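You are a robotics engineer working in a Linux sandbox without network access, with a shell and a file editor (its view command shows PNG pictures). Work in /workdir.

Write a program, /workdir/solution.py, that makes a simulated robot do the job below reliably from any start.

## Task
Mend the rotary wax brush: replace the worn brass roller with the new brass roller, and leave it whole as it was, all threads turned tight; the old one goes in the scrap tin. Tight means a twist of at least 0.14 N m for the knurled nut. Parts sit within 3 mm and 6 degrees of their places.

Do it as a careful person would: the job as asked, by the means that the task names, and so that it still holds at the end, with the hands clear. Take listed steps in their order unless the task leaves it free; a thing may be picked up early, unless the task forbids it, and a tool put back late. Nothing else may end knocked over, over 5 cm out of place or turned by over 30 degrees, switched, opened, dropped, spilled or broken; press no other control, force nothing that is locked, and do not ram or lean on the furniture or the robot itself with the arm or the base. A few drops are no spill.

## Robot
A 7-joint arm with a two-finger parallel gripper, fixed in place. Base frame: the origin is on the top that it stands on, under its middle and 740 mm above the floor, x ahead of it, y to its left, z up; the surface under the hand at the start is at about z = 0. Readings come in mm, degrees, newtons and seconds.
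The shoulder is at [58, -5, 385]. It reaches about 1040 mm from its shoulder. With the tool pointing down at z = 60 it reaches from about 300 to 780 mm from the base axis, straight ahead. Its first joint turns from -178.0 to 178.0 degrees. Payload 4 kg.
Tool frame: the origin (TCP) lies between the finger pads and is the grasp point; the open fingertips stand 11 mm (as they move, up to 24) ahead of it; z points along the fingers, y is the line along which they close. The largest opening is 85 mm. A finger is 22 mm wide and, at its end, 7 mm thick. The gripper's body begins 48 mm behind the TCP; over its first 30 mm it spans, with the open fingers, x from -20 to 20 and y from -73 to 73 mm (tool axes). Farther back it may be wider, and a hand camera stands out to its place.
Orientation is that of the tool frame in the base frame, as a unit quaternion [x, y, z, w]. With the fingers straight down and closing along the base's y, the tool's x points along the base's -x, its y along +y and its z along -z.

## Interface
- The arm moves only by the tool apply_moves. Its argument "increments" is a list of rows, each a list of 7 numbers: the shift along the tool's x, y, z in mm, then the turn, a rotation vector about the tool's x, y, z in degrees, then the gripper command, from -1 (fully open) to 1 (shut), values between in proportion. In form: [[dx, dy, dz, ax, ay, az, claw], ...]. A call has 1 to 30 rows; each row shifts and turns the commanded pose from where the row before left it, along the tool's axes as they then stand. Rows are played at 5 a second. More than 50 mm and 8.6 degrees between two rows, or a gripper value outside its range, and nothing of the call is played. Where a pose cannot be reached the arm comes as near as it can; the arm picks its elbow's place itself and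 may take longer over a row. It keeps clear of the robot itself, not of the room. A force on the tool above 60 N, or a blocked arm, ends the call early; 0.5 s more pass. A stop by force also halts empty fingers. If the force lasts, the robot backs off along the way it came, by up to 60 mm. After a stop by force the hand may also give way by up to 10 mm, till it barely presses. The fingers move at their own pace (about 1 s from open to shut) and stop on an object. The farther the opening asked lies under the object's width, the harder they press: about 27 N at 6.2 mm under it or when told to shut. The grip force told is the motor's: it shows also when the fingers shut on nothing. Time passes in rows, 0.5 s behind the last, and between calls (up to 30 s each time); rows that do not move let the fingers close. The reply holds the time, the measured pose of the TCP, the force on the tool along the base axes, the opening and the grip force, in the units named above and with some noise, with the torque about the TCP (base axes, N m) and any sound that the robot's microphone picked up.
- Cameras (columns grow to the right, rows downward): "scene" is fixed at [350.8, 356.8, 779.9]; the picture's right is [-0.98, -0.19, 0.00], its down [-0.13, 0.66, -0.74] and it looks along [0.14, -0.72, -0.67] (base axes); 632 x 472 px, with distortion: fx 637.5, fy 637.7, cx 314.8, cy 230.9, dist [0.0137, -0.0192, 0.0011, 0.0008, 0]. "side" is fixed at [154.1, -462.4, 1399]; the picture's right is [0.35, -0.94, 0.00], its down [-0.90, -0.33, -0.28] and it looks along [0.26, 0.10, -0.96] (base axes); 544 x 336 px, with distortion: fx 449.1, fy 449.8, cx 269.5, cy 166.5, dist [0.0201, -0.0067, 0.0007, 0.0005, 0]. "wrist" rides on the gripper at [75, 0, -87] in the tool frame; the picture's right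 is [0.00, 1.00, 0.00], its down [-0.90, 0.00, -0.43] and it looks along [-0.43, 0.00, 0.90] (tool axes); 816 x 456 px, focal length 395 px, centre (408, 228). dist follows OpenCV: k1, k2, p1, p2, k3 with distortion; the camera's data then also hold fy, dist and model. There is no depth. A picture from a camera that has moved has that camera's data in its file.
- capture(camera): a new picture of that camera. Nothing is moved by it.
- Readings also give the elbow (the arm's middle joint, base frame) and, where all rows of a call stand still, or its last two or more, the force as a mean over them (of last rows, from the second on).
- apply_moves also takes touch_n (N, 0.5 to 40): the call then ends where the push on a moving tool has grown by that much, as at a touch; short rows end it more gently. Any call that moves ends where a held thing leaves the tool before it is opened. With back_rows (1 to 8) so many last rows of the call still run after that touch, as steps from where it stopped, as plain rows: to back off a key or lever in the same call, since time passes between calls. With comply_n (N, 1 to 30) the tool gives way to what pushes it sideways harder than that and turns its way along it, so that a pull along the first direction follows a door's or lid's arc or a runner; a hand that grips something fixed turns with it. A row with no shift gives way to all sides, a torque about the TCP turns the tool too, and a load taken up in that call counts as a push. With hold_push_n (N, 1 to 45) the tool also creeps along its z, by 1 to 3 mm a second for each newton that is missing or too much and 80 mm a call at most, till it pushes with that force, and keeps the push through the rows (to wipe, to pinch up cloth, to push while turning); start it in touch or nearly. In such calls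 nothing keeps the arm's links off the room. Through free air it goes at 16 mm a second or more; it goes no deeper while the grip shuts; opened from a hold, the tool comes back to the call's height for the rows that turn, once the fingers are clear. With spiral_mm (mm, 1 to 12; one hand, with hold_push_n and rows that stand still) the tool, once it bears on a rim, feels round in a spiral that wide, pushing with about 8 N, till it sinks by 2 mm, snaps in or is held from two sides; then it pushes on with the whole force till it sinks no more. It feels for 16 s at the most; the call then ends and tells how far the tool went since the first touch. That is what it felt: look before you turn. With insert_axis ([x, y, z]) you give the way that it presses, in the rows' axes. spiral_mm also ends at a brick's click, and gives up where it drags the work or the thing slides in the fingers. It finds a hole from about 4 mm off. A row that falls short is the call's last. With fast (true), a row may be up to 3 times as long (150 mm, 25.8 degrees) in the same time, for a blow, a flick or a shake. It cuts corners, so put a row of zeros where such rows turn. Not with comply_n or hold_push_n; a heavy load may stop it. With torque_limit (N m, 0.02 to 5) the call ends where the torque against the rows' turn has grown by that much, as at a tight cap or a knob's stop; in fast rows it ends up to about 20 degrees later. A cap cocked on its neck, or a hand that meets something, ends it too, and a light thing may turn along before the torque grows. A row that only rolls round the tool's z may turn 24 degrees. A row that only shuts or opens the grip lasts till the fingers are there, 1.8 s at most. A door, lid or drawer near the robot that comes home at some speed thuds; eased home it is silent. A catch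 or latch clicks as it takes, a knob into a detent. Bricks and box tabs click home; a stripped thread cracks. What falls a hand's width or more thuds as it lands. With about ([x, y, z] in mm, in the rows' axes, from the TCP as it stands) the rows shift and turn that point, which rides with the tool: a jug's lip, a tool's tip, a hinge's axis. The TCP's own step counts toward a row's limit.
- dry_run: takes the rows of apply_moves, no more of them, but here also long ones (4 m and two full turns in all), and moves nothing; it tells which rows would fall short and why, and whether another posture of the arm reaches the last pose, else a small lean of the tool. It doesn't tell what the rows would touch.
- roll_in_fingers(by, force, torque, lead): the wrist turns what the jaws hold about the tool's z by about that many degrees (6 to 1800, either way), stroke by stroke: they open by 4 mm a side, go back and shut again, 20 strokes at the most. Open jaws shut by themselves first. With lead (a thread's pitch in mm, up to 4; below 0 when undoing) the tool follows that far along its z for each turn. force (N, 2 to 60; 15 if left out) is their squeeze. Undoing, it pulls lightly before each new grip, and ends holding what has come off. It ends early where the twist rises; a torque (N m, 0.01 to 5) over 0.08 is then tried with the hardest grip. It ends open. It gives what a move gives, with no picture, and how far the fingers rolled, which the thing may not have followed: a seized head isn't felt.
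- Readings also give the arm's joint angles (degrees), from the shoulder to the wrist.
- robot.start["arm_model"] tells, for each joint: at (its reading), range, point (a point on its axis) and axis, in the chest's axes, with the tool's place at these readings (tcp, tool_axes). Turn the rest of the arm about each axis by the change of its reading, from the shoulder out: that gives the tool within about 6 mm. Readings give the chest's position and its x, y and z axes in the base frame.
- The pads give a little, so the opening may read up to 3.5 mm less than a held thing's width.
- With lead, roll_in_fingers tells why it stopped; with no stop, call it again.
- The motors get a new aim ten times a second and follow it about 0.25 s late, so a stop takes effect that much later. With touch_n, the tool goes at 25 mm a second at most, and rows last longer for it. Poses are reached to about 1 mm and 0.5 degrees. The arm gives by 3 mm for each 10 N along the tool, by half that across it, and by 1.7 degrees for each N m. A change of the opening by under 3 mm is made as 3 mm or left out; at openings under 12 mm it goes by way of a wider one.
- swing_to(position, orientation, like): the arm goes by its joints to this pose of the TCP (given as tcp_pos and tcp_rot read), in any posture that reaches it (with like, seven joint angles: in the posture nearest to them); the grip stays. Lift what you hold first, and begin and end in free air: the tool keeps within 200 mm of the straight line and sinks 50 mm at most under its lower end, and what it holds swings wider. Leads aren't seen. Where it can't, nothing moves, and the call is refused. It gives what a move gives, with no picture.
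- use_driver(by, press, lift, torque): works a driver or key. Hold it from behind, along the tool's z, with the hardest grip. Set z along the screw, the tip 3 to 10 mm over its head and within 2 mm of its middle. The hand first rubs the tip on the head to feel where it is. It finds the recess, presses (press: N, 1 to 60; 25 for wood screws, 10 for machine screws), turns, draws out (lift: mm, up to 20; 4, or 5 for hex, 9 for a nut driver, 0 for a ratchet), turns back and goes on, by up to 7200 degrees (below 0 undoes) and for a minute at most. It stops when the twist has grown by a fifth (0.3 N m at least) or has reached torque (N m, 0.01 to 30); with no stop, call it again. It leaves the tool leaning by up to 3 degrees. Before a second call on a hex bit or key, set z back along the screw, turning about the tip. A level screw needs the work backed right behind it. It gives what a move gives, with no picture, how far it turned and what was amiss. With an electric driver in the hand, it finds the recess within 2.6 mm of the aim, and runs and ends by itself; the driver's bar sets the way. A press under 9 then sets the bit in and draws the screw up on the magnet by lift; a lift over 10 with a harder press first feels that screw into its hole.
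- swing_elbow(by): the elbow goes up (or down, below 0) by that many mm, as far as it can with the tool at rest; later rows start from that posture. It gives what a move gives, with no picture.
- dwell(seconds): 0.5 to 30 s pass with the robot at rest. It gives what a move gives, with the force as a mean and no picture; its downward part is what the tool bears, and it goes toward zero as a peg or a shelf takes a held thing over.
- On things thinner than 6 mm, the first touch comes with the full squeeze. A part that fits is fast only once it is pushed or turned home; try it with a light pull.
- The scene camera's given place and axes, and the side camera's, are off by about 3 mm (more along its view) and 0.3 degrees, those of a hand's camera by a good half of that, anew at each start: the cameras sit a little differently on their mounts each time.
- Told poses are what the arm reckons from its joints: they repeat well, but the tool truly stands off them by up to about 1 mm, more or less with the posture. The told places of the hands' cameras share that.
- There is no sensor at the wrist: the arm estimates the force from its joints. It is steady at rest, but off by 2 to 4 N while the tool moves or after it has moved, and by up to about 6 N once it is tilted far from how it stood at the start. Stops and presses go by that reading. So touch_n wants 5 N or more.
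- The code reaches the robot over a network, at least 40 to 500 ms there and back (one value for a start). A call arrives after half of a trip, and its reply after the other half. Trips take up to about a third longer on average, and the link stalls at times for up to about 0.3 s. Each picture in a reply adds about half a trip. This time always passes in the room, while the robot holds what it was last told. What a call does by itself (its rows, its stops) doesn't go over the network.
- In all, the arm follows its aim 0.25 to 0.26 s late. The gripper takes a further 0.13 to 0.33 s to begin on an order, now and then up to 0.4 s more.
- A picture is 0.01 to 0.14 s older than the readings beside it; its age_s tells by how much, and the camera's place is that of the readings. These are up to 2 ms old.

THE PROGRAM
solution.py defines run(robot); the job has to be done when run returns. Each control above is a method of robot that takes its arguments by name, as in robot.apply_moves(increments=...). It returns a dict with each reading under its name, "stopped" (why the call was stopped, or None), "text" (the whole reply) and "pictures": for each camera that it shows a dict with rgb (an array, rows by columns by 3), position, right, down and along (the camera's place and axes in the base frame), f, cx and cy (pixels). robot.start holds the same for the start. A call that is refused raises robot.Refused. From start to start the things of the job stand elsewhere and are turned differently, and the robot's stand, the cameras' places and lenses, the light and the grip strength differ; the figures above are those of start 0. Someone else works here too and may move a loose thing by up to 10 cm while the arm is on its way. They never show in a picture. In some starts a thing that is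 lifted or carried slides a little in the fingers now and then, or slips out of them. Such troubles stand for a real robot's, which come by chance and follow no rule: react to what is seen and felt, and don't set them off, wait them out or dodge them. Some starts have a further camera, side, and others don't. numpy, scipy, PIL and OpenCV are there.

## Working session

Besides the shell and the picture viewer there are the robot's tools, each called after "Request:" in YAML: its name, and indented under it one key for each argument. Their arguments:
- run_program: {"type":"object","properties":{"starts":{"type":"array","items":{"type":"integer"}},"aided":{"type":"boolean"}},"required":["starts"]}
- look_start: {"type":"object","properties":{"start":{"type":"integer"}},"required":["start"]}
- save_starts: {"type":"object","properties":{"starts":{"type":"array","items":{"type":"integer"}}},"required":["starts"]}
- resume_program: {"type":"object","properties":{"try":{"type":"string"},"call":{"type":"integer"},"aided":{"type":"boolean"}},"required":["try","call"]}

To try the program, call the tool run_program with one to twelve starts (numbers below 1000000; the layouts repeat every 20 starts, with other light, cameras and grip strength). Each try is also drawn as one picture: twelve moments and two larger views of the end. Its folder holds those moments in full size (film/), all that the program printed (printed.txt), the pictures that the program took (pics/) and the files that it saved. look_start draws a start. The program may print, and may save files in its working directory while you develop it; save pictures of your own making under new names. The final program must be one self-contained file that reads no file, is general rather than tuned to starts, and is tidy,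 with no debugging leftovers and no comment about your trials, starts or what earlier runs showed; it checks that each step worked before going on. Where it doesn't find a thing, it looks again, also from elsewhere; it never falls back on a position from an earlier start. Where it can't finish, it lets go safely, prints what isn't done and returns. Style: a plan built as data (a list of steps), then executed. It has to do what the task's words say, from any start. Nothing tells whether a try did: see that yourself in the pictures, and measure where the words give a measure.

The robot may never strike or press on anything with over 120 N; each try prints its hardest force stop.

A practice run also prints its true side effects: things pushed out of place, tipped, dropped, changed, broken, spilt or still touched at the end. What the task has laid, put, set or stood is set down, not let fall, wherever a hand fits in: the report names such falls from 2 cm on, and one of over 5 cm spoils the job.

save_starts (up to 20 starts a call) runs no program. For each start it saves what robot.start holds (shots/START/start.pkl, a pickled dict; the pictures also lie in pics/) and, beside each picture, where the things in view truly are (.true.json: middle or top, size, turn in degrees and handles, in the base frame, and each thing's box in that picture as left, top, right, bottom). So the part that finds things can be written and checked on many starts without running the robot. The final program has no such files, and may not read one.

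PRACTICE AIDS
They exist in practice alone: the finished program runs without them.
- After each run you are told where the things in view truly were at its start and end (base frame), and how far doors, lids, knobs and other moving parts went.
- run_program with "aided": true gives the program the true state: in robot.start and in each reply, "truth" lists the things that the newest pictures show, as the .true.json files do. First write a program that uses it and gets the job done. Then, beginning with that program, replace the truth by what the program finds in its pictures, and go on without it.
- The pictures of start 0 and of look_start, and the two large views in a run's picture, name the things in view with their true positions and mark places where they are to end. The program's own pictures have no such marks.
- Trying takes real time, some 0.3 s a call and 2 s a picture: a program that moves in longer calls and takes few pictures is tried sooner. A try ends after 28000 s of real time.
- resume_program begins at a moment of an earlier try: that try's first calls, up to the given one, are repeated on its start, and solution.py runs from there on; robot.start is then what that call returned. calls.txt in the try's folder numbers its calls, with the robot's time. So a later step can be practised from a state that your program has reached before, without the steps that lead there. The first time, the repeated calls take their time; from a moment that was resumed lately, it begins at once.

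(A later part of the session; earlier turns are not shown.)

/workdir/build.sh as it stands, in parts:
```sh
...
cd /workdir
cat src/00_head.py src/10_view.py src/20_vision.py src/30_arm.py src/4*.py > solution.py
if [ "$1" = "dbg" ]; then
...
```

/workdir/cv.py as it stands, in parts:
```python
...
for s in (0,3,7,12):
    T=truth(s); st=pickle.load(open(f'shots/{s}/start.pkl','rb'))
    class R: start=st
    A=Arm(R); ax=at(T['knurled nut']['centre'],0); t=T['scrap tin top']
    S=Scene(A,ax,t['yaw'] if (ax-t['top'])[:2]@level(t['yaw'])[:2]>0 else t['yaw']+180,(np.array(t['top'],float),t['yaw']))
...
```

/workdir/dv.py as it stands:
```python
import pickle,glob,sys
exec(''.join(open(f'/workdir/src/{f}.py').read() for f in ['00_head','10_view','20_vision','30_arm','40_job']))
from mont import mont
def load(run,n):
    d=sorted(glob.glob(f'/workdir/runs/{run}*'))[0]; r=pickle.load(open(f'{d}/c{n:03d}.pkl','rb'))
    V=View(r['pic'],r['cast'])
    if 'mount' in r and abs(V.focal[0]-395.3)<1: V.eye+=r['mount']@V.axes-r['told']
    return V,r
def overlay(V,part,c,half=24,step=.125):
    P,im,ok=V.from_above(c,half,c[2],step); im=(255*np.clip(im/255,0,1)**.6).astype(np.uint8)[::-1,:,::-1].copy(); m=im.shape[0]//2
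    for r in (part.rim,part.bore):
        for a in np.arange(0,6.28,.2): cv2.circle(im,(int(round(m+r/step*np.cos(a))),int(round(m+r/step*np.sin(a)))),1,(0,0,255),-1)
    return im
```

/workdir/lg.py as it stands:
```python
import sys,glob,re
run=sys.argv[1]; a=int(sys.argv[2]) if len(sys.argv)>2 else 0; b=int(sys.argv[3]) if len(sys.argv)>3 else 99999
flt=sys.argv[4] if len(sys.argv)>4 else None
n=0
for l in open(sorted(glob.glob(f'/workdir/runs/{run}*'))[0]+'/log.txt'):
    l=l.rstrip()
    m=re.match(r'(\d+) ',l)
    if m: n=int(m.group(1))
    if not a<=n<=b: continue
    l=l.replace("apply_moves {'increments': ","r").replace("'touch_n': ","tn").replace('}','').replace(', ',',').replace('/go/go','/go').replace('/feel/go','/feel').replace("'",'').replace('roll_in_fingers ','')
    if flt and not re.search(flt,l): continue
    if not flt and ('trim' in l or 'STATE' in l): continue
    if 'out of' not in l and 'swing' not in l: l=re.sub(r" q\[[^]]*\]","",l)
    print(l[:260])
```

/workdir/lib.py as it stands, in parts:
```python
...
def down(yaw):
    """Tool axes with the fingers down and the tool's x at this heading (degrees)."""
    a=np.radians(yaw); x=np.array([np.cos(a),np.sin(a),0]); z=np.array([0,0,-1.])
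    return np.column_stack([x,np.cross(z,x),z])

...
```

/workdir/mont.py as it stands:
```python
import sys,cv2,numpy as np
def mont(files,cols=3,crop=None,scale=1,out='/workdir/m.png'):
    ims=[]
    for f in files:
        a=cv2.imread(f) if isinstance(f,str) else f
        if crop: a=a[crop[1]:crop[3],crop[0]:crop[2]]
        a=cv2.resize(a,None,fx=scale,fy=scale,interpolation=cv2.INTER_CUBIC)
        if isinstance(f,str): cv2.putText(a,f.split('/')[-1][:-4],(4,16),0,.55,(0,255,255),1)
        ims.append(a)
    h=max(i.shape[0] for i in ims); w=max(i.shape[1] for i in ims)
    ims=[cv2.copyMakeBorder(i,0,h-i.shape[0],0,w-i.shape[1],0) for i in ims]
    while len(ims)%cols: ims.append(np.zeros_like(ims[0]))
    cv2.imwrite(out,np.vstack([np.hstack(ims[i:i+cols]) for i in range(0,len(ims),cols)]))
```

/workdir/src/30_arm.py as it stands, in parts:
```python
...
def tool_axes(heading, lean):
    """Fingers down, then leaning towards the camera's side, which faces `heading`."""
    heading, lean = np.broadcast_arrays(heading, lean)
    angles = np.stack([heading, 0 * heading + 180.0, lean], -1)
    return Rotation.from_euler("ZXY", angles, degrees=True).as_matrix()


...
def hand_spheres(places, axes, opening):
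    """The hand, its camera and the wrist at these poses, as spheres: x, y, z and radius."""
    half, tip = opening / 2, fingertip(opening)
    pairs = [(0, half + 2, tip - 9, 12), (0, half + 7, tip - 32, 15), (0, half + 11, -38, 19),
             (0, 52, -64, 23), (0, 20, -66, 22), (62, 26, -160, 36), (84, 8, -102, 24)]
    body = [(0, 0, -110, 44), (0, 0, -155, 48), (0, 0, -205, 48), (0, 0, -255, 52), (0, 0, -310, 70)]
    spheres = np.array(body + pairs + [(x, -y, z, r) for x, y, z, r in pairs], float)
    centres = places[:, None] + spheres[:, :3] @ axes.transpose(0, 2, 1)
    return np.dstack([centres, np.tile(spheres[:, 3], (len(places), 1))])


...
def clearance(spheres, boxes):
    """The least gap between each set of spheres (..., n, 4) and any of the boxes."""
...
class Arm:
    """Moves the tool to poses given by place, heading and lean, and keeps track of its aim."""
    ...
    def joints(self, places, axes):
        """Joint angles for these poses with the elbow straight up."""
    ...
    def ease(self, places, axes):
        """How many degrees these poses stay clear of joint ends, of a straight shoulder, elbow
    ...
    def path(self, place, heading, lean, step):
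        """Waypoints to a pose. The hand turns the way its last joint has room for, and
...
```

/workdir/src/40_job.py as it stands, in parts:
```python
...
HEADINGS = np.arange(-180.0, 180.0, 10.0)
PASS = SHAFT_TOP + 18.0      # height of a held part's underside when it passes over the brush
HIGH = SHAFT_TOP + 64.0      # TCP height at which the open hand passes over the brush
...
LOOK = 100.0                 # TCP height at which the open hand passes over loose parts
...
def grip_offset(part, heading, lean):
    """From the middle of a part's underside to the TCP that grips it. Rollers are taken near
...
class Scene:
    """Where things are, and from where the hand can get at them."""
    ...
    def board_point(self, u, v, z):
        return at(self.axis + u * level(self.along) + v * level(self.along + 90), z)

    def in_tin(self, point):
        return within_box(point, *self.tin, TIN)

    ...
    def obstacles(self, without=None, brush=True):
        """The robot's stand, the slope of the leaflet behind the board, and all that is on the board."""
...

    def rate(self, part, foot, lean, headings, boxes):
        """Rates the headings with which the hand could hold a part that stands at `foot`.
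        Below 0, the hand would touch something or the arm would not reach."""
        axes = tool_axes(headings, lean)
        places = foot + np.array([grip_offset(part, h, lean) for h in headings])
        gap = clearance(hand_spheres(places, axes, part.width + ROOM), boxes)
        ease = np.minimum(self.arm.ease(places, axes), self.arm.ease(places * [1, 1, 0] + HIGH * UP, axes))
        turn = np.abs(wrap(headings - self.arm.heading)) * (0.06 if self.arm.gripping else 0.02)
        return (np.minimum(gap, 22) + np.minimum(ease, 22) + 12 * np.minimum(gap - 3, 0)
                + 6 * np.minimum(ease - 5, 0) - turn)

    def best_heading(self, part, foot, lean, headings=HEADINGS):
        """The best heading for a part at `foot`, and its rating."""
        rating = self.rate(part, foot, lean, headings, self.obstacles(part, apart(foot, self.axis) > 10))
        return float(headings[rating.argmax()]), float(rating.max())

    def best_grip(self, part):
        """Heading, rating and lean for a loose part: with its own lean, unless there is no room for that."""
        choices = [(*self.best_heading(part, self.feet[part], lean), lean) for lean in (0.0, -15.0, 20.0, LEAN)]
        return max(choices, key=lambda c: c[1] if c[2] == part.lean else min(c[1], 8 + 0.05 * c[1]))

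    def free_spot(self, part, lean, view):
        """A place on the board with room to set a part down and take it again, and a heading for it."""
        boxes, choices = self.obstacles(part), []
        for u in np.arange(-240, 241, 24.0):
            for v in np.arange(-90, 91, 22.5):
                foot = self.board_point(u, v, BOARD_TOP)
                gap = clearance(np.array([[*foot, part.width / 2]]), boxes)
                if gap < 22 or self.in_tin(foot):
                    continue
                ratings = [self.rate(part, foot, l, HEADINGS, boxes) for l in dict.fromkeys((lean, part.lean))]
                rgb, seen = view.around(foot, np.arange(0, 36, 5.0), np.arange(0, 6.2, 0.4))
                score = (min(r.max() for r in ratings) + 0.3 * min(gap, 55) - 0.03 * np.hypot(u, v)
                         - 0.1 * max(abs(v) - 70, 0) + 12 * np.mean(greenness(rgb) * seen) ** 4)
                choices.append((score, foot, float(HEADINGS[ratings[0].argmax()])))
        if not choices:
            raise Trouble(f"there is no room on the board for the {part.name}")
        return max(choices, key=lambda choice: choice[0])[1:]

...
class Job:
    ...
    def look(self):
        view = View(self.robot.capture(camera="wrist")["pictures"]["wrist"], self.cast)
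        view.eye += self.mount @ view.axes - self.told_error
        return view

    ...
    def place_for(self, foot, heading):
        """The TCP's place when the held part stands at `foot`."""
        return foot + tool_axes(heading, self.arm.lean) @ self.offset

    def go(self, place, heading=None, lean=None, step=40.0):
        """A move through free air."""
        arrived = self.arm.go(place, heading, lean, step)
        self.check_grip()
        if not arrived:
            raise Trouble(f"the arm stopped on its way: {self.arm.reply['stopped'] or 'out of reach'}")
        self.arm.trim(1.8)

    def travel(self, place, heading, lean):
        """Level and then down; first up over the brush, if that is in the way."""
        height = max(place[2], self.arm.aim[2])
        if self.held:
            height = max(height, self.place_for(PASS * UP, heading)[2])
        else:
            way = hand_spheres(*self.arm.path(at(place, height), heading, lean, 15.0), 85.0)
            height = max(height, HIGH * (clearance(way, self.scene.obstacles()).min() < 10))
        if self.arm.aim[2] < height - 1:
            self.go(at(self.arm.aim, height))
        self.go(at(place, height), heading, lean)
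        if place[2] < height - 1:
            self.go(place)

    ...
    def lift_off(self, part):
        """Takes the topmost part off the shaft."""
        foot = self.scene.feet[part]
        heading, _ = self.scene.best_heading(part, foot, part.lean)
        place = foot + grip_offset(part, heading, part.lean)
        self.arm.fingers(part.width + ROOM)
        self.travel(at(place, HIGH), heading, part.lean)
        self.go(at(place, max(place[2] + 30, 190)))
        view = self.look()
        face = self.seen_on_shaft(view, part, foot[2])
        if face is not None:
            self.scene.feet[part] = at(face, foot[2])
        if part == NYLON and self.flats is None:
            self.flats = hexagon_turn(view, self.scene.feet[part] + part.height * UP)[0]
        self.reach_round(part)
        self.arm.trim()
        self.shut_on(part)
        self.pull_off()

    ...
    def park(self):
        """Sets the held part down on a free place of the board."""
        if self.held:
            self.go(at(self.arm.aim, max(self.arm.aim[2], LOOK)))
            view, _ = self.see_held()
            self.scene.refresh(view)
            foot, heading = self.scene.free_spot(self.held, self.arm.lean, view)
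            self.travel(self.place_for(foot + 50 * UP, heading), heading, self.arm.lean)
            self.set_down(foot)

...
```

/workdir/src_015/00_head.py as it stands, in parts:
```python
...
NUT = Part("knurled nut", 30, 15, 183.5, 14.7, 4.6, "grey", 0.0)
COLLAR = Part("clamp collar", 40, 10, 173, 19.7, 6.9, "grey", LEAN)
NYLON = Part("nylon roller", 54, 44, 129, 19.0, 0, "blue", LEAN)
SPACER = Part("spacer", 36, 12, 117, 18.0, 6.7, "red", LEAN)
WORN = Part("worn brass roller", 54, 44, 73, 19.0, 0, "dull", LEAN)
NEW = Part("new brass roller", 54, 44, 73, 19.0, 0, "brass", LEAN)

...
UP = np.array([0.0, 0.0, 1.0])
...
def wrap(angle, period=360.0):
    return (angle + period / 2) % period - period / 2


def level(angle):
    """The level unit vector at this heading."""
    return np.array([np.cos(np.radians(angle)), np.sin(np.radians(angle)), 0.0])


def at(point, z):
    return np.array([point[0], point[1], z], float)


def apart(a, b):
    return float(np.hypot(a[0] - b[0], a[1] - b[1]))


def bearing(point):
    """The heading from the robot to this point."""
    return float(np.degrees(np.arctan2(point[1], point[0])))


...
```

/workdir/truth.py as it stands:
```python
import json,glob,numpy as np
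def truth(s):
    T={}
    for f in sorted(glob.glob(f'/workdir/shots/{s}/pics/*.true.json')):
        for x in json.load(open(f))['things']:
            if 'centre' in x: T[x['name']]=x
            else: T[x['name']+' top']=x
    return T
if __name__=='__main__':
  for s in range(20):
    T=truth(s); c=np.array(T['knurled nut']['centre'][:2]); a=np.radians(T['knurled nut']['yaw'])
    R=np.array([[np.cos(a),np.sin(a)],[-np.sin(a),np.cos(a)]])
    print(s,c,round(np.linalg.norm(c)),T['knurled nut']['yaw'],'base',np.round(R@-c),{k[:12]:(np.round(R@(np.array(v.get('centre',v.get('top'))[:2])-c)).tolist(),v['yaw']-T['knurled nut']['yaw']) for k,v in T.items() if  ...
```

View /workdir/m.png

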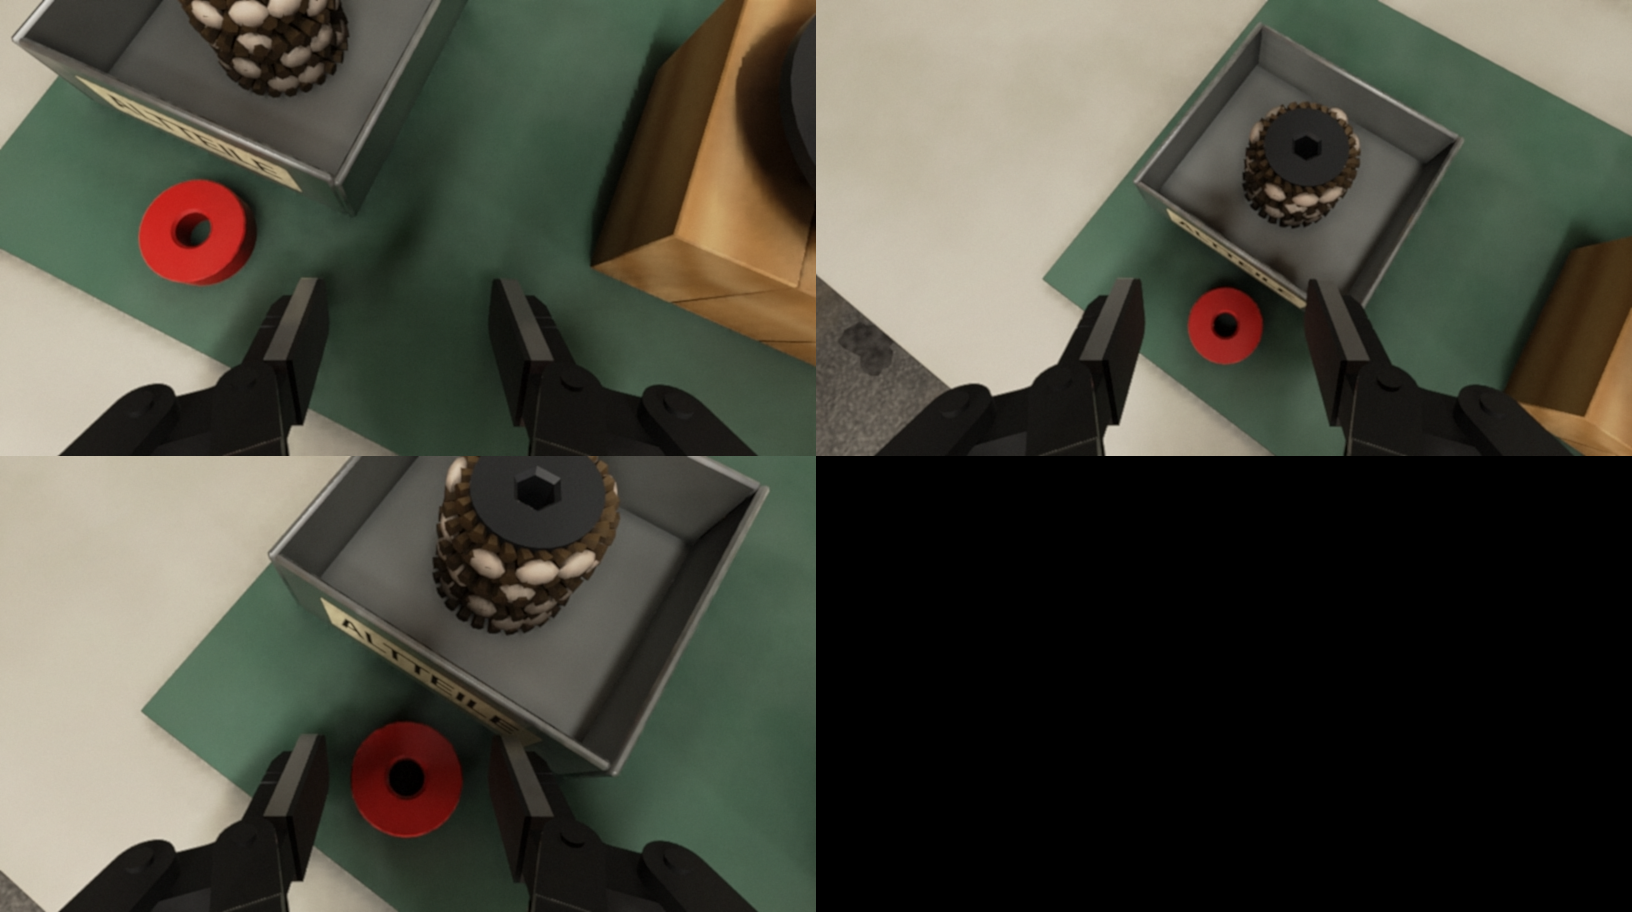

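```bash
cd /workdir && python3 - <<'E'
def rep(a,b):
    global s
    assert s.count(a)==1,(s.count(a),a); s=s.replace(a,b)
p='src/30_arm.py'; s=open(p).read()
rep('''    pairs = [(0, half + 2, tip - 9, 12), (0, half + 7, tip - 32, 15), (0, half + 11, -38, 19),
             (0, 52, -64, 23), (0, 20, -66, 22), (62, 26, -160, 36), (84, 8, -102, 24)]
''','''    pairs = [(6, half + 3.5, tip - 4, 8), (-6, half + 3.5, tip - 4, 8), (0, half + 3, tip - 16, 12),
             (0, half + 7, tip - 32, 15), (0, half + 11, -38, 19), (0, 52, -64, 23), (0, 20, -66, 22),
             (62, 26, -160, 36), (84, 8, -102, 24)]
''')
open(p,'w').write(s)
p='src/40_job.py'; s=open(p).read()
rep('''        turn = np.abs(wrap(headings - self.arm.heading)) * (0.06 if self.arm.gripping else 0.02)
        return (np.minimum(gap, 22) + np.minimum(ease, 22) + 12 * np.minimum(gap - 3, 0)
                + 6 * np.minimum(ease - 5, 0) - turn)
''','''        turn = np.abs(arm.joints(places, axes)[:, 6] - arm.joints(arm.aim, arm.axes)[6])
        return (np.minimum(gap, 22) + np.minimum(ease, 22) + 12 * np.minimum(gap - 3, 0)
                + 6 * np.minimum(ease - 5, 0) - turn * (0.05 if arm.gripping else 0.02))
''')
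rep('''        axes = tool_axes(headings, lean)
        places = foot +''','''        arm, axes = self.arm, tool_axes(headings, lean)
        places = foot +''')
rep('''np.minimum(self.arm.ease(places, axes), self.arm.ease(places * [1, 1, 0] + HIGH * UP, axes))''','''np.minimum(arm.ease(places, axes), arm.ease(places * [1, 1, 0] + HIGH * UP, axes))''')
rep('''0.3 * min(gap, 55) - 0.03 * np.hypot(u, v)''','''0.3 * min(gap, 55) - 0.04 * apart(foot, self.arm.aim)''')
rep('''        if self.held:
            height = max(height, self.place_for(PASS * UP, heading)[2])
        else:
            way = hand_spheres(*self.arm.path(at(place, height), heading, lean, 15.0), 85.0)
            height = max(height, HIGH * (clearance(way, self.scene.obstacles()).min() < 10))
''','''        places, axes = self.arm.path(at(place, height), heading, lean, 15.0)
        way = hand_spheres(places, axes, 85.0)
        if self.held:
            way = np.hstack([way, [[(*(p - 15 * UP), 36)] for p in places]])
        if clearance(way, self.scene.obstacles()).min() < 10:
            height = max(height, self.place_for(PASS * UP, heading)[2] if self.held else HIGH)
''')
rep('''            self.go(at(self.arm.aim, max(self.arm.aim[2], LOOK)))
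''','''            self.go(at(self.arm.aim, max(self.arm.aim[2], LOOK + 15)))
''')
open(p,'w').write(s)
E
cat > plan.py <<'E'
"""offline: ratings of the plan on all layouts, with wrist turns while holding"""
from dv import *
from truth import truth
class V0:
    def around(s,c,r,a): return np.full((len(a),len(r),3),[60.,110,80]),np.ones((len(a),len(r)),bool)
tot=0
for s in range(20):
    T=truth(s); st=pickle.load(open(f'shots/{s}/start.pkl','rb'))
    class R: start=st
    A=Arm(R); ax=at(T['knurled nut']['centre'],0); t=T['scrap tin top']
    S=Scene(A,ax,t['yaw'] if (ax-t['top'])[:2]@level(t['yaw'])[:2]>0 else t['yaw']+180,(np.array(t['top'],float),t['yaw']))
    S.feet[NEW]=at(T['new brass roller']['centre'],5); out=[]
    def put(place,h,l,grip):
        global tot
        q0=A.joints(A.aim,A.axes)[6]; A.aim=at(place,250); A.axes=tool_axes(h,l); A.reply=dict(A.reply,grasp_force=grip)
        d=abs(A.joints(A.aim,A.axes)[6]-q0); tot+=d*(grip==0); return d
    for p in (NUT,COLLAR,NYLON,SPACER):
        h,r=S.best_heading(p,at(ax,p.seat),p.lean) if p!=NUT else (bearing(ax)+150,44); put(ax,h,p.lean,30)
        S.feet[p],h2=S.free_spot(p,p.lean,V0()); d=put(S.feet[p],h2,p.lean,0); out.append(f'{r:.0f}/{S.best_heading(p,S.feet[p],p.lean)[1]:.0f}({d:.0f})')
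    h,r=S.best_heading(WORN,at(ax,73),40.); put(ax,h,40.,30); h,r2=S.best_heading(WORN,at(t['top'],9),40.); d=put(t['top'],h,40.,0)
    out.append(f'worn {r:.0f} tin {r2:.0f}({d:.0f}) picks')
    for p in (NEW,SPACER,NYLON,COLLAR,NUT):
        h,r,l=S.best_grip(p); put(S.feet.pop(p),h,l,30); h,r2=S.best_heading(p,at(ax,p.seat),p.lean,HEADINGS if p.bore else h+25+np.arange(0,360,60.)) if p!=NUT else (bearing(ax),44); d=put(ax,h,p.lean,0)
        out.append(f'{r:.0f}{"" if l==p.lean else "!"}/{r2:.0f}({d:.0f})')
    print(s,*out)
print(tot/20)
E
python3 plan.py
```

```text
0 44/44(72) 43/29(285) 44/39(11) 44/39(4) worn 44 tin 33(31) picks 33/44(8) 33/44(4) 39/43(3) 29/44(2) 39/44(78)
1 44/44(78) 43/31(274) 44/36(9) 44/44(18) worn 44 tin 32(31) picks 32/44(27) 39/43(5) 36/44(19) 31/44(4) 40/44(62)
2 44/44(72) 43/31(284) 44/39(4) 44/39(4) worn 44 tin 33(31) picks 29/42(8) 39/44(4) 39/43(3) 31/44(3) 43/44(78)
3 44/44(72) 43/31(273) 44/33(289) 44/30(301) worn 44 tin 33(27) picks 38/44(1) 30/44(28) 35/44(22) 36/44(15) 40/44(78)
4 44/44(81) 43/36(268) 44/33(286) 44/29(280) worn 44 tin 33(24) picks 25/44(9) 29/44(27) 33/44(10) 36/44(3) 40/44(69)
5 44/44(81) 43/31(270) 44/42(15) 44/43(6) worn 44 tin 33(29) picks 31/44(23) 38/43(8) 41/44(15) 31/44(4) 40/44(69)
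6 44/44(72) 43/29(285) 44/39(11) 44/39(4) worn 44 tin 33(31) picks 32/44(8) 33/44(4) 39/43(3) 29/44(2) 39/44(78)
7 44/44(3) 44/44(16) 44/44(39) 43/44(5) worn 44 tin 19(18) picks 43/41(44) 44/44(5) 44/42(37) 44/43(6) 44/44(137)
8 44/44(29) 44/37(26) 44/28(268) 44/44(11) worn 43 tin 32(27) picks 40/44(19) 44/43(15) 29/43(27) 35/44(5) 44/44(121)
9 44/42(20) 44/31(279) 44/34(271) 44/43(246) worn 44 tin 33(27) picks 35/44(20) 43/43(7) 33/44(22) 36/43(13) 38/44(50)
10 44/44(77) 43/34(273) 44/35(294) 44/30(284) worn 44 tin 33(25) picks 17/44(11) 31/44(29) 35/44(10) 36/44(3) 40/44(73)
11 44/44(86) 43/36(275) 44/34(286) 44/28(288) worn 44 tin 33(28) picks 29/44(10) 28/44(7) 34/44(4) 36/44(3) 40/44(64)
12 44/44(63) 43/29(286) 44/40(6) 44/35(3) worn 44 tin 33(32) picks 31/42(7) 29/44(3) 40/43(14) 30/44(4) 39/44(77)
13 44/44(81) 43/36(268) 44/33(286) 44/29(277) worn 44 tin 33(24) picks 14/44(12) 30/44(9) 34/44(10) 36/44(3) 40/44(69)
14 44/44(36) 44/32(25) 44/42(17) 44/28(264) worn 44 tin 32(26) picks 33/44(28) 33/44(5) 36/44(9) 32/44(24) 44/44(114)
15 44/44(72) 43/30(286) 44/39(11) 44/38(4) worn 44 tin 33(31) picks 35/40(2) 33/44(4) 39/43(3) 30/44(2) 39/44(78)
16 44/44(77) 43/31(284) 44/40(12) 44/41(4) worn 44 tin 33(29) picks 34/44(3) 35/44(4) 40/43(2) 31/44(4) 40/44(73)
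17 44/44(68) 43/34(264) 44/38(24) 44/44(3) worn 44 tin 32(36) picks 28/44(31) 44/43(7) 38/43(21) 33/44(18) 43/44(72)
18 44/44(81) 43/28(272) 44/38(12) 44/43(11) worn 44 tin 33(29) picks 33/44(22) 44/44(7) 38/43(2) 29/44(2) 40/44(69)
19 44/44(8) 44/30(292) 44/32(306) 43/20(295) worn 40 tin 33(30) picks 30/36(0) 20/43(7) 33/44(21) 36/44(4) 42/44(48)
688.5901483876413
```

```bash
cd /workdir && python3 - <<'E'
def rep(a,b):
    global s
    assert s.count(a)==1,(s.count(a),a); s=s.replace(a,b)
p='src/40_job.py'; s=open(p).read()
rep('''    def rate(self, part, foot, lean, headings, boxes):
        """Rates the headings with which the hand could hold a part that stands at `foot`.
        Below 0, the hand would touch something or the arm would not reach."""
''','''    def rate(self, part, foot, lean, headings, boxes, bound_for=None):
        """Rates the headings with which the hand could hold a part that stands at `foot`.
        Below 0, the hand would touch something or the arm would not reach. A long turn of the
        wrist from the present pose, or on to the pose `bound_for`, counts against a heading."""
''')
rep('''        turn = np.abs(arm.joints(places, axes)[:, 6] - arm.joints(arm.aim, arm.axes)[6])
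''','''        turn = np.abs(arm.joints(places, axes)[:, 6] - arm.joints(*bound_for or (arm.aim, arm.axes))[6])
''')
rep('''    def best_heading(self, part, foot, lean, headings=HEADINGS):
''','''    def best_heading(self, part, foot, lean, headings=HEADINGS, bound_for=None):
''')
rep('''self.obstacles(part, apart(foot, self.axis) > 10))
''','''self.obstacles(part, apart(foot, self.axis) > 10), bound_for)
''')
rep('''        heading, _ = scene_placeholder''' if False else '''        heading, _ = self.scene.best_heading(part, foot, part.lean)
        place = foot + grip_offset(part, heading, part.lean)
''','''        spot, heading = self.scene.free_spot(part, part.lean, self.look())
        heading, _ = self.scene.best_heading(part, foot, part.lean, bound_for=(spot, tool_axes(heading, part.lean)))
        place = foot + grip_offset(part, heading, part.lean)
''')
rep('''        """Takes the topmost part off the shaft."""
''','''        """Takes the topmost part off the shaft, with the hand turned as it can set the part down."""
''')
open(p,'w').write(s)
s=open('plan.py').read()
rep('''h,r=S.best_heading(p,at(ax,p.seat),p.lean) if p!=NUT''','''sp,hh=S.free_spot(p,p.lean,V0()); h,r=S.best_heading(p,at(ax,p.seat),p.lean,bound_for=(sp,tool_axes(hh,p.lean))) if p!=NUT''')
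rep('''h,r=S.best_heading(WORN,at(ax,73),40.);''','''sp,hh=S.free_spot(WORN,40.,V0()); h,r=S.best_heading(WORN,at(ax,73),40.,bound_for=(sp,tool_axes(hh,40.)));''')
open('plan.py','w').write(s)
E
python3 plan.py
```

```text
0 44/44(72) 44/29(297) 44/27(308) 44/44(6) worn 44 tin 33(29) picks 33/44(8) 38/43(6) 28/43(24) 29/44(2) 39/44(78)
1 44/44(78) 44/31(287) 44/36(5) 44/44(18) worn 44 tin 32(46) picks 32/43(20) 44/43(5) 36/44(19) 31/44(4) 40/44(62)
2 44/44(72) 44/44(3) 44/35(294) 44/29(293) worn 44 tin 33(34) picks 33/42(8) 29/44(10) 35/44(4) 38/43(4) 40/44(78)
3 44/44(72) 44/31(288) 44/33(279) 44/30(301) worn 44 tin 33(31) picks 38/44(1) 30/44(28) 35/44(22) 36/44(15) 40/44(78)
4 44/44(81) 44/36(268) 44/33(278) 44/29(280) worn 44 tin 33(29) picks 25/44(9) 29/44(27) 33/44(10) 36/44(3) 40/44(69)
5 44/44(81) 44/31(270) 44/42(15) 44/43(4) worn 44 tin 34(31) picks 31/44(20) 43/43(8) 41/44(15) 31/44(4) 40/44(69)
6 44/44(72) 44/29(297) 44/27(308) 44/44(6) worn 44 tin 33(29) picks 32/44(8) 38/43(6) 28/43(24) 29/44(2) 39/44(78)
7 44/44(3) 44/44(6) 44/44(39) 44/44(5) worn 44 tin 19(18) picks 43/41(44) 44/44(5) 44/42(37) 44/43(6) 44/44(137)
8 44/44(29) 44/37(25) 44/28(271) 44/44(11) worn 44 tin 33(20) picks 40/44(19) 44/43(15) 29/43(27) 35/44(5) 44/44(121)
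9 44/42(20) 44/31(279) 44/34(271) 44/43(7) worn 44 tin 33(27) picks 35/44(20) 43/43(7) 33/44(22) 36/43(13) 38/44(50)
10 44/44(77) 44/44(7) 44/35(21) 44/44(10) worn 44 tin 33(25) picks 17/44(11) 44/44(6) 35/43(20) 44/44(2) 40/44(73)
11 44/44(86) 44/36(290) 44/34(301) 44/28(288) worn 44 tin 33(34) picks 29/44(10) 28/44(7) 34/44(4) 36/44(3) 40/44(64)
12 44/44(63) 44/29(296) 44/28(301) 44/44(13) worn 44 tin 33(34) picks 31/44(15) 44/43(7) 28/44(18) 30/44(4) 39/44(77)
13 44/44(81) 44/36(268) 44/33(278) 44/29(277) worn 44 tin 33(29) picks 14/44(12) 30/44(9) 34/44(10) 36/44(3) 40/44(69)
14 44/44(36) 44/36(23) 44/29(269) 44/39(10) worn 44 tin 32(29) picks 33/44(28) 39/43(18) 31/44(21) 31/44(23) 41/44(34)
15 44/44(72) 44/30(298) 44/28(291) 44/44(6) worn 44 tin 33(29) picks 35/40(2) 38/43(6) 28/44(21) 30/44(2) 39/44(78)
16 44/44(77) 44/31(299) 44/40(2) 44/41(3) worn 44 tin 33(29) picks 34/44(3) 35/44(4) 40/43(2) 31/44(4) 40/44(73)
17 44/44(68) 44/34(263) 44/38(23) 44/44(3) worn 44 tin 33(29) picks 28/44(31) 44/43(7) 38/43(21) 33/44(18) 43/44(72)
18 44/44(81) 44/28(272) 44/29(283) 44/43(0) worn 44 tin 33(29) picks 33/44(22) 44/44(7) 29/43(16) 28/44(2) 40/44(69)
19 44/44(8) 44/30(300) 44/32(306) 43/20(295) worn 40 tin 33(30) picks 30/36(0) 20/43(7) 33/44(21) 36/44(4) 42/44(48)
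728.8834920428751
```

```bash
cd /workdir && cat > t9.py <<'E'
from dv import *
from truth import truth
for s in (0,3):
    T=truth(s); st=pickle.load(open(f'shots/{s}/start.pkl','rb'))
    class R: start=st
    A=Arm(R); ax=at(T['knurled nut']['centre'],0); t=T['scrap tin top']
    S=Scene(A,ax,t['yaw'] if (ax-t['top'])[:2]@level(t['yaw'])[:2]>0 else t['yaw']+180,(np.array(t['top'],float),t['yaw']))
    S.feet[NEW]=at(T['new brass roller']['centre'],5); print('layout',s,'along',S.along,'new uv',(S.feet[NEW]-ax)@level(S.along),(S.feet[NEW]-ax)@level(S.along+90))
    p=COLLAR; boxes=S.obstacles(p)
    for v in np.arange(90,-91,-22.5):
        row=''
        for u in np.arange(-240,241,24.):
            foot=S.board_point(u,v,5); gap=clearance(np.array([[*foot,p.width/2]]),boxes)
            if gap<22 or S.in_tin(foot): row+='    .    '; continue
            axes=tool_axes(HEADINGS,40.); q=A.joints(np.tile(foot+25*UP,(36,1)),axes)[:,6]
            r=S.rate(p,foot,40.,HEADINGS,boxes)+0.02*np.abs(q-A.joints(A.aim,A.axes)[6])
            row+='%4d/%-4d'%(max(r[q<0].max(),-99),max(r[q>0].max(),-99))
        print(row)
E
python3 t9.py
```

```text
layout 0 along 135.0 new uv 148.49242404917499 -59.396969619669974
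  32/-99   26/-99   26/-99   26/-99   30/-99   41/-99   37/-99   14/-99  -93/-99  -99/-99  -99/-99  -99/-99  -99/-99  -99/-44  -97/19   -37/33   -24/35   -29/35   -41/33   -48/31   -50/12  
    .        .        .        .        .        .        .        .        .        .        .        .        .        .     -73/19    -2/33   -10/36   -15/33   -28/35   -42/34      .    
    .        .        .        .        .        .        .        .        .        .        .        .        .        .      -9/21   -29/35    -2/32   -13/35   -20/33   -31/34   -48/23  
    .        .        .        .        .        .        .        .        .        .        .        .        .        .      10/25   -10/25   -29/25   -23/18   -25/18   -29/23   -39/29  
    .        .        .        .        .        .        .        .        .        .        .        .        .        .      18/22      .        .        .     -30/-37  -35/2    -27/24  
    .        .        .        .        .        .        .        .        .        .        .        .        .        .        .        .        .        .        .      17/-9    -6/27  
    .        .        .        .        .        .        .        .        .        .        .        .        .        .        .        .        .        .        .     -19/-5    23/32  
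    .        .        .        .        .        .        .        .        .        .        .        .        .        .        .        .        .        .        .        .      12/34  
    .        .        .        .        .        .      44/32    44/15    44/-29   44/8     42/13    39/17    36/22    29/-77     .        .        .        .        .     -35/33    17/33  
layout 3 along 135.0 new uv 87.6812408671319 -117.37972567696688
  32/-99   27/-99   26/-99   26/-99   30/-99   36/-99   29/-99  -18/-99  -99/-99  -99/-99  -99/-99  -99/-99  -99/-99  -99/-20  -31/29    16/35    24/36    19/33     6/35    -2/35   -17/33  
    .        .        .        .        .        .        .        .        .        .        .        .        .        .     -56/27    15/36    26/33    27/35    10/35    -2/34   -13/35  
    .        .        .        .        .        .        .        .        .        .        .        .        .        .      22/26    12/34    25/35    27/36    14/34    -1/36   -14/33  
    .        .        .        .        .        .        .        .        .        .        .        .        .        .      23/25    19/34    25/36    27/33    12/36    -1/33   -15/35  
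    .        .        .        .        .        .        .        .        .        .        .        .        .        .      26/26    27/31    28/33    27/36    13/33    -2/36   -15/33  
    .        .        .        .        .        .        .        .        .        .        .        .        .        .      25/17    31/20    29/29    27/33    20/36    16/33    17/36  
    .        .        .        .        .        .        .        .        .        .        .        .        .        .      23/-99   35/-11   35/25    34/36    32/33    29/36    30/34  
    .        .        .        .        .        .        .        .        .        .        .        .        .        .        .        .      34/15    34/33    34/36    36/34    33/34  
    .        .        .        .        .        .      44/27    43/-16   43/-99   43/-97   37/-26   10/7       .        .        .        .        .      32/32    33/34    35/34    36/36  
```

```bash
cd /workdir && python3 - <<'E'
def rep(a,b):
    global s
    assert s.count(a)==1,(s.count(a),a); s=s.replace(a,b)
p='src/40_job.py'; s=open(p).read()
rep('''boxes, bound_for=None):''','''boxes):''')
rep(''' A long turn of the
        wrist from the present pose, or on to the pose `bound_for`, counts against a heading."""''',''' A long turn of the
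        wrist counts against a heading, the more so with a part in the hand."""''')
rep('''arm.joints(*bound_for or (arm.aim, arm.axes))''','''arm.joints(arm.aim, arm.axes)''')
rep('''headings=HEADINGS, bound_for=None):''','''headings=HEADINGS):''')
rep(''' > 10), bound_for)''',''' > 10))''')
rep('''        spot, heading = self.scene.free_spot(part, part.lean, self.look())
        heading, _ = self.scene.best_heading(part, foot, part.lean, bound_for=(spot, tool_axes(heading, part.lean)))
''','''        heading, _ = self.scene.best_heading(part, foot, part.lean)
''')
rep('''Takes the topmost part off the shaft, with the hand turned as it can set the part down.''','''Takes the topmost part off the shaft.''')
rep('''- turn * (0.05 if arm.gripping else 0.02))''','''- min(turn * (0.08 if arm.gripping else 0.02), 22))'''.replace('min(turn','np.minimum(turn'))
open(p,'w').write(s)
s=open('plan.py').read()
rep('''sp,hh=S.free_spot(p,p.lean,V0()); h,r=S.best_heading(p,at(ax,p.seat),p.lean,bound_for=(sp,tool_axes(hh,p.lean))) if p!=NUT''','''h,r=S.best_heading(p,at(ax,p.seat),p.lean) if p!=NUT''')
rep('''sp,hh=S.free_spot(WORN,40.,V0()); h,r=S.best_heading(WORN,at(ax,73),40.,bound_for=(sp,tool_axes(hh,40.)));''','''h,r=S.best_heading(WORN,at(ax,73),40.);''')
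open('plan.py','w').write(s)
E
python3 plan.py
```

```text
0 44/44(2) 44/29(297) 44/32(18) 44/42(5) worn 44 tin 33(31) picks 33/44(8) 36/43(5) 32/42(10) 29/44(2) 42/44(42)
1 44/44(15) 44/31(283) 44/37(6) 44/44(6) worn 44 tin 32(31) picks 32/44(27) 39/43(3) 37/44(17) 31/44(4) 42/44(45)
2 44/44(2) 44/31(296) 44/32(295) 44/22(285) worn 44 tin 33(31) picks 29/42(8) 27/44(11) 32/43(23) 36/44(12) 42/44(42)
3 44/44(10) 44/31(284) 44/33(289) 44/30(301) worn 44 tin 33(27) picks 38/43(1) 30/44(28) 35/44(22) 36/44(15) 42/44(40)
4 44/44(8) 44/36(268) 44/33(286) 44/29(280) worn 44 tin 33(24) picks 25/44(9) 29/44(27) 33/44(10) 36/44(3) 42/44(48)
5 44/44(8) 44/31(270) 44/42(15) 44/41(10) worn 44 tin 33(29) picks 31/44(23) 36/44(7) 41/44(15) 31/44(4) 42/44(48)
6 44/44(2) 44/29(297) 44/32(18) 44/42(5) worn 44 tin 33(31) picks 32/44(8) 36/43(5) 32/42(10) 29/44(2) 42/44(42)
7 44/44(3) 44/44(16) 44/44(39) 43/44(5) worn 44 tin 18(18) picks 43/39(44) 44/43(5) 44/40(37) 44/43(6) 44/44(137)
8 44/43(1) 44/37(25) 44/28(268) 44/44(11) worn 43 tin 32(27) picks 40/44(19) 44/42(15) 29/42(27) 35/44(5) 44/44(139)
9 44/42(20) 44/31(279) 44/34(271) 44/23(264) worn 44 tin 33(27) picks 35/44(20) 29/44(17) 33/44(22) 36/43(13) 38/44(50)
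10 44/44(4) 44/34(285) 44/35(294) 44/30(284) worn 44 tin 33(25) picks 17/44(11) 31/44(29) 35/44(10) 36/44(3) 42/44(44)
11 44/44(14) 44/36(275) 44/34(286) 44/28(288) worn 44 tin 33(28) picks 29/44(10) 28/44(7) 34/44(4) 36/44(3) 42/44(54)
12 44/44(63) 43/29(286) 44/40(6) 44/35(3) worn 44 tin 33(32) picks 31/42(7) 29/43(3) 40/42(14) 30/44(4) 39/44(77)
13 44/44(8) 44/36(268) 44/33(286) 44/29(277) worn 44 tin 33(24) picks 14/44(12) 30/44(9) 34/44(10) 36/44(3) 42/44(48)
14 44/44(7) 44/32(13) 44/42(17) 44/28(264) worn 44 tin 32(26) picks 33/44(28) 33/44(5) 36/44(9) 32/44(24) 44/44(133)
15 44/44(2) 44/30(298) 44/32(18) 44/42(5) worn 44 tin 33(31) picks 35/40(2) 36/43(5) 32/42(10) 30/44(2) 42/44(42)
16 44/44(6) 44/31(295) 44/34(305) 44/29(305) worn 44 tin 32(35) picks 34/44(3) 35/43(14) 33/43(25) 36/44(4) 42/44(46)
17 44/44(5) 44/34(263) 44/38(24) 44/44(9) worn 44 tin 32(36) picks 28/44(31) 44/44(5) 38/43(21) 33/44(18) 43/44(145)
18 44/44(8) 44/28(272) 44/35(4) 44/40(5) worn 44 tin 33(29) picks 28/44(14) 35/43(1) 44/44(12) 29/44(2) 42/44(48)
19 44/44(8) 44/30(292) 44/32(306) 43/20(295) worn 40 tin 33(30) picks 30/36(0) 20/43(7) 33/43(21) 36/44(4) 42/44(48)
693.2530503720776
```

```bash
cd /workdir && cat > t9.py <<'E'
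from dv import *
from truth import truth
class V0:
    def around(s,c,r,a): return np.full((len(a),len(r),3),[60.,110,80]),np.ones((len(a),len(r)),bool)
for s in (0,3):
    T=truth(s); st=pickle.load(open(f'shots/{s}/start.pkl','rb'))
    class R: start=st
    A=Arm(R); ax=at(T['knurled nut']['centre'],0); t=T['scrap tin top']
    S=Scene(A,ax,t['yaw'] if (ax-t['top'])[:2]@level(t['yaw'])[:2]>0 else t['yaw']+180,(np.array(t['top'],float),t['yaw']))
    S.feet[NEW]=at(T['new brass roller']['centre'],5)
    def put(place,h,l,grip):
        A.aim=at(place,250); A.axes=tool_axes(h,l); A.reply=dict(A.reply,grasp_force=grip); return A.joints(A.aim,A.axes).round()
    for p in (NUT,COLLAR,NYLON,SPACER):
        h,r=S.best_heading(p,at(ax,p.seat),p.lean) if p!=NUT else (bearing(ax)+150,44); q=put(ax,h,p.lean,30)
        f,h2=S.free_spot(p,p.lean,V0()); S.feet[p]=f; q2=put(f,h2,p.lean,0); print(p.name,h,q,'->',round((f-ax)@level(S.along)),round((f-ax)@level(S.along+90)),h2,q2)
        if p==COLLAR: print([(int(h),int(r),int(q)) for h,r,q in zip(HEADINGS,S.rate(p,at(ax,p.seat),40.,HEADINGS,S.obstacles(p,False)),A.joints(np.tile(at(ax,200),(36,1)),tool_axes(HEADINGS,40.))[:,6])])
E
python3 t9.py
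```

```text
knurled nut 112.28402365441686 [-43.  26.   0. 104.  -0.  50. 155.] -> -96 -90 120.0 [-33.  38.   0.  81.  -0.  60. 153.]
clamp collar 80.0 [-60.  47.   0.  79. -24.  87. 149.] -> 120 45 -120.0 [ -12.   24.    0.  131.   50.   53. -149.]
[(-180, 39, -157), (-170, 43, -152), (-160, 43, -149), (-150, 43, -146), (-140, 43, -144), (-130, 43, -142), (-120, 43, -142), (-110, 43, -143), (-100, 43, -146), (-90, 37, -151), (-80, 31, -158), (-70, 24, -167), (-60, -34, -173), (-50, -182, -178), (-40, -256, 179), (-30, -111, 176), (-20, 3, 170), (-10, 23, 162), (0, 28, 154), (10, 35, 148), (20, 38, 144), (30, 38, 142), (40, 38, 142), (50, 38, 143), (60, 38, 145), (70, 38, 147), (80, 38, 151), (90, 35, 155), (100, 31, 159), (110, 26, 164), (120, 20, 169), (130, -19, 175), (140, -32, -178), (150, 8, -172), (160, 29, -167), (170, 34, -161)]
nylon roller -150.0 [ -21.   43.    0.   88.   31.   78. -143.] -> -96 90 -130.0 [ -31.   43.    0.   89.   45.   65. -125.]
spacer -130.0 [ -17.   37.    0.  101.   40.   66. -138.] -> 0 -90 -140.0 [ -11.   45.    0.   84.   30.   81. -142.]
knurled nut 111.5967382978942 [-43.  32.   0.  94.  -0.  54. 154.] -> -96 -90 110.0 [-34.  45.   0.  69.  -0.  66. 144.]
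clamp collar 70.0 [-61.  50.   0.  73. -29.  87. 141.] -> 120 68 -110.0 [ -19.   23.    0.  131.   62.   46. -144.]
[(-180, 35, -153), (-170, 41, -149), (-160, 43, -145), (-150, 43, -141), (-140, 43, -139), (-130, 43, -137), (-120, 43, -136), (-110, 43, -136), (-100, 43, -138), (-90, 43, -142), (-80, 39, -148), (-70, 34, -157), (-60, -12, -166), (-50, -174, -174), (-40, -248, 177), (-30, -87, 170), (-20, 26, 161), (-10, 31, 152), (0, 37, 144), (10, 38, 139), (20, 38, 137), (30, 38, 136), (40, 38, 136), (50, 38, 138), (60, 38, 140), (70, 38, 143), (80, 38, 147), (90, 32, 151), (100, 26, 156), (110, 22, 162), (120, 5, 168), (130, -14, 175), (140, -29, -178), (150, 4, -171), (160, 24, -164), (170, 30, -158)]
nylon roller -150.0 [ -23.   48.    0.   77.   31.   83. -139.] -> 192 -45 40.0 [-72.  23.   0. 131. -48.  54. 151.]
spacer 80.0 [-59.  53.   0.  67. -25.  93. 145.] -> 240 68 -140.0 [ -15.   23.    0.  132.   39.   57. -156.]
```

```bash
cd /workdir && cat >> t9.py <<'E'
    if s==0:
        f=S.board_point(120,45,5)
        for z in (262,200,150,100,60,33): 
            pl=at(f,z); print(z,A.joints(pl,tool_axes(-120.,40.)).round(),A.ease(pl,tool_axes(-120.,40.)).round())
E
python3 t9.py | grep -v "^\[" | tail -12; python3 lg.py 016_start40 57 70 'q\['
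```

```text
nylon roller -150.0 [ -21.   43.    0.   88.   31.   78. -143.] -> -96 90 -130.0 [ -31.   43.    0.   89.   45.   65. -125.]
spacer -130.0 [ -17.   37.    0.  101.   40.   66. -138.] -> 0 -90 -140.0 [ -11.   45.    0.   84.   30.   81. -142.]
262 [ -12.   22.    0.  130.   49.   54. -146.] 15.0
200 [ -12.   32.    0.  133.   58.   46. -160.] 12.0
150 [ -12.   41.    0.  134.   67.   42. -173.] 2.0
100 [-12.  51.   0. 133.  77.  39. 174.] 1.0
60 [-12.  58.   0. 132.  84.  38. 165.] 10.0
33 [-12.  63.   0. 130.  88.  38. 160.] 15.0
knurled nut 111.5967382978942 [-43.  32.   0.  94.  -0.  54. 154.] -> -96 -90 110.0 [-34.  45.   0.  69.  -0.  66. 144.]
clamp collar 70.0 [-61.  50.   0.  73. -29.  87. 141.] -> 120 68 -110.0 [ -19.   23.    0.  131.   62.   46. -144.]
nylon roller -150.0 [ -23.   48.    0.   77.   31.   83. -139.] -> 192 -45 40.0 [-72.  23.   0. 131. -48.  54. 151.]
spacer 80.0 [-59.  53.   0.  67. -25.  93. 145.] -> 240 68 -140.0 [ -15.   23.    0.  132.   39.   57. -156.]
57 t267.7 park/go r1 p[369.4,-293.6,243.7] F[-0.8,3.0,0.0] o40.0/28.3 e727 a0.3
59 t271.1 park/travel/go r8 p[402.3,-287.7,243.4] F[-0.6,0.4,2.1] o40.0/28.5 e777 a0.1
60 t273.0 park/travel/go r7 p[432.9,-281.7,243.7] F[-1.2,0.4,0.0] o40.0/28.7 e767 a0.3
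61 t275.0 park/travel/go r7 p[463.4,-276.2,243.1] F[-0.1,0.0,-0.7] o40.0/28.3 e703 a0.4
62 t277.5 park/travel/go/raise_elbow swing_elbow {by: 70.93 p[462.9,-276.2,243.3] F[-1.0,0.1,-0.4] o40.0/28.3 q[-2,30,26,110,20,31,-78] e748 a0.2 [out of reach,approached as far as the arm can: row 1]
63 t279.5 park/travel/go r7 p[492.4,-270.6,243.5] F[-1.3,-0.6,0.4] o40.0/28.4 e653 a0.5
64 t281.1 park/travel/go/raise_elbow swing_elbow {by: 47.6 p[492.2,-270.7,243.7] F[-1.6,-0.8,-0.7] o40.0/28.7 q[-2,46,14,84,31,67,-123] e678 a0.3 [out of reach,approached as far as the arm can: row 1]
65 t283.4 park/travel/go r5 p[492.7,-271.7,82.9] F[-1.3,-0.9,0.2] o40.0/28.7 e579 a0.2
66 t285.7 park/set_down/feel r9,tn7.0 p[492.3,-270.9,39.7] F[-1.8,-0.4,-0.5] o40.0/28.2 e545 a0.2
67 t287.9 park/set_down/feel r9,tn6.0 p[492.2,-271.1,32.1] F[-1.2,-0.5,0.6] o40.0/28.8 e539 a0.1 [stopped in row 8: TOUCH]
68 t289.4 park/set_down/let_go/fingers r1 p[492.2,-271.1,32.0] F[-1.1,-0.3,0.1] o56.0/0.0 e539 a0.0
69 t291.6 park/set_down/go r4 p[492.4,-270.9,99.8] F[0.6,-0.3,-0.1] o56.0/0.0 e591 a0.1
```

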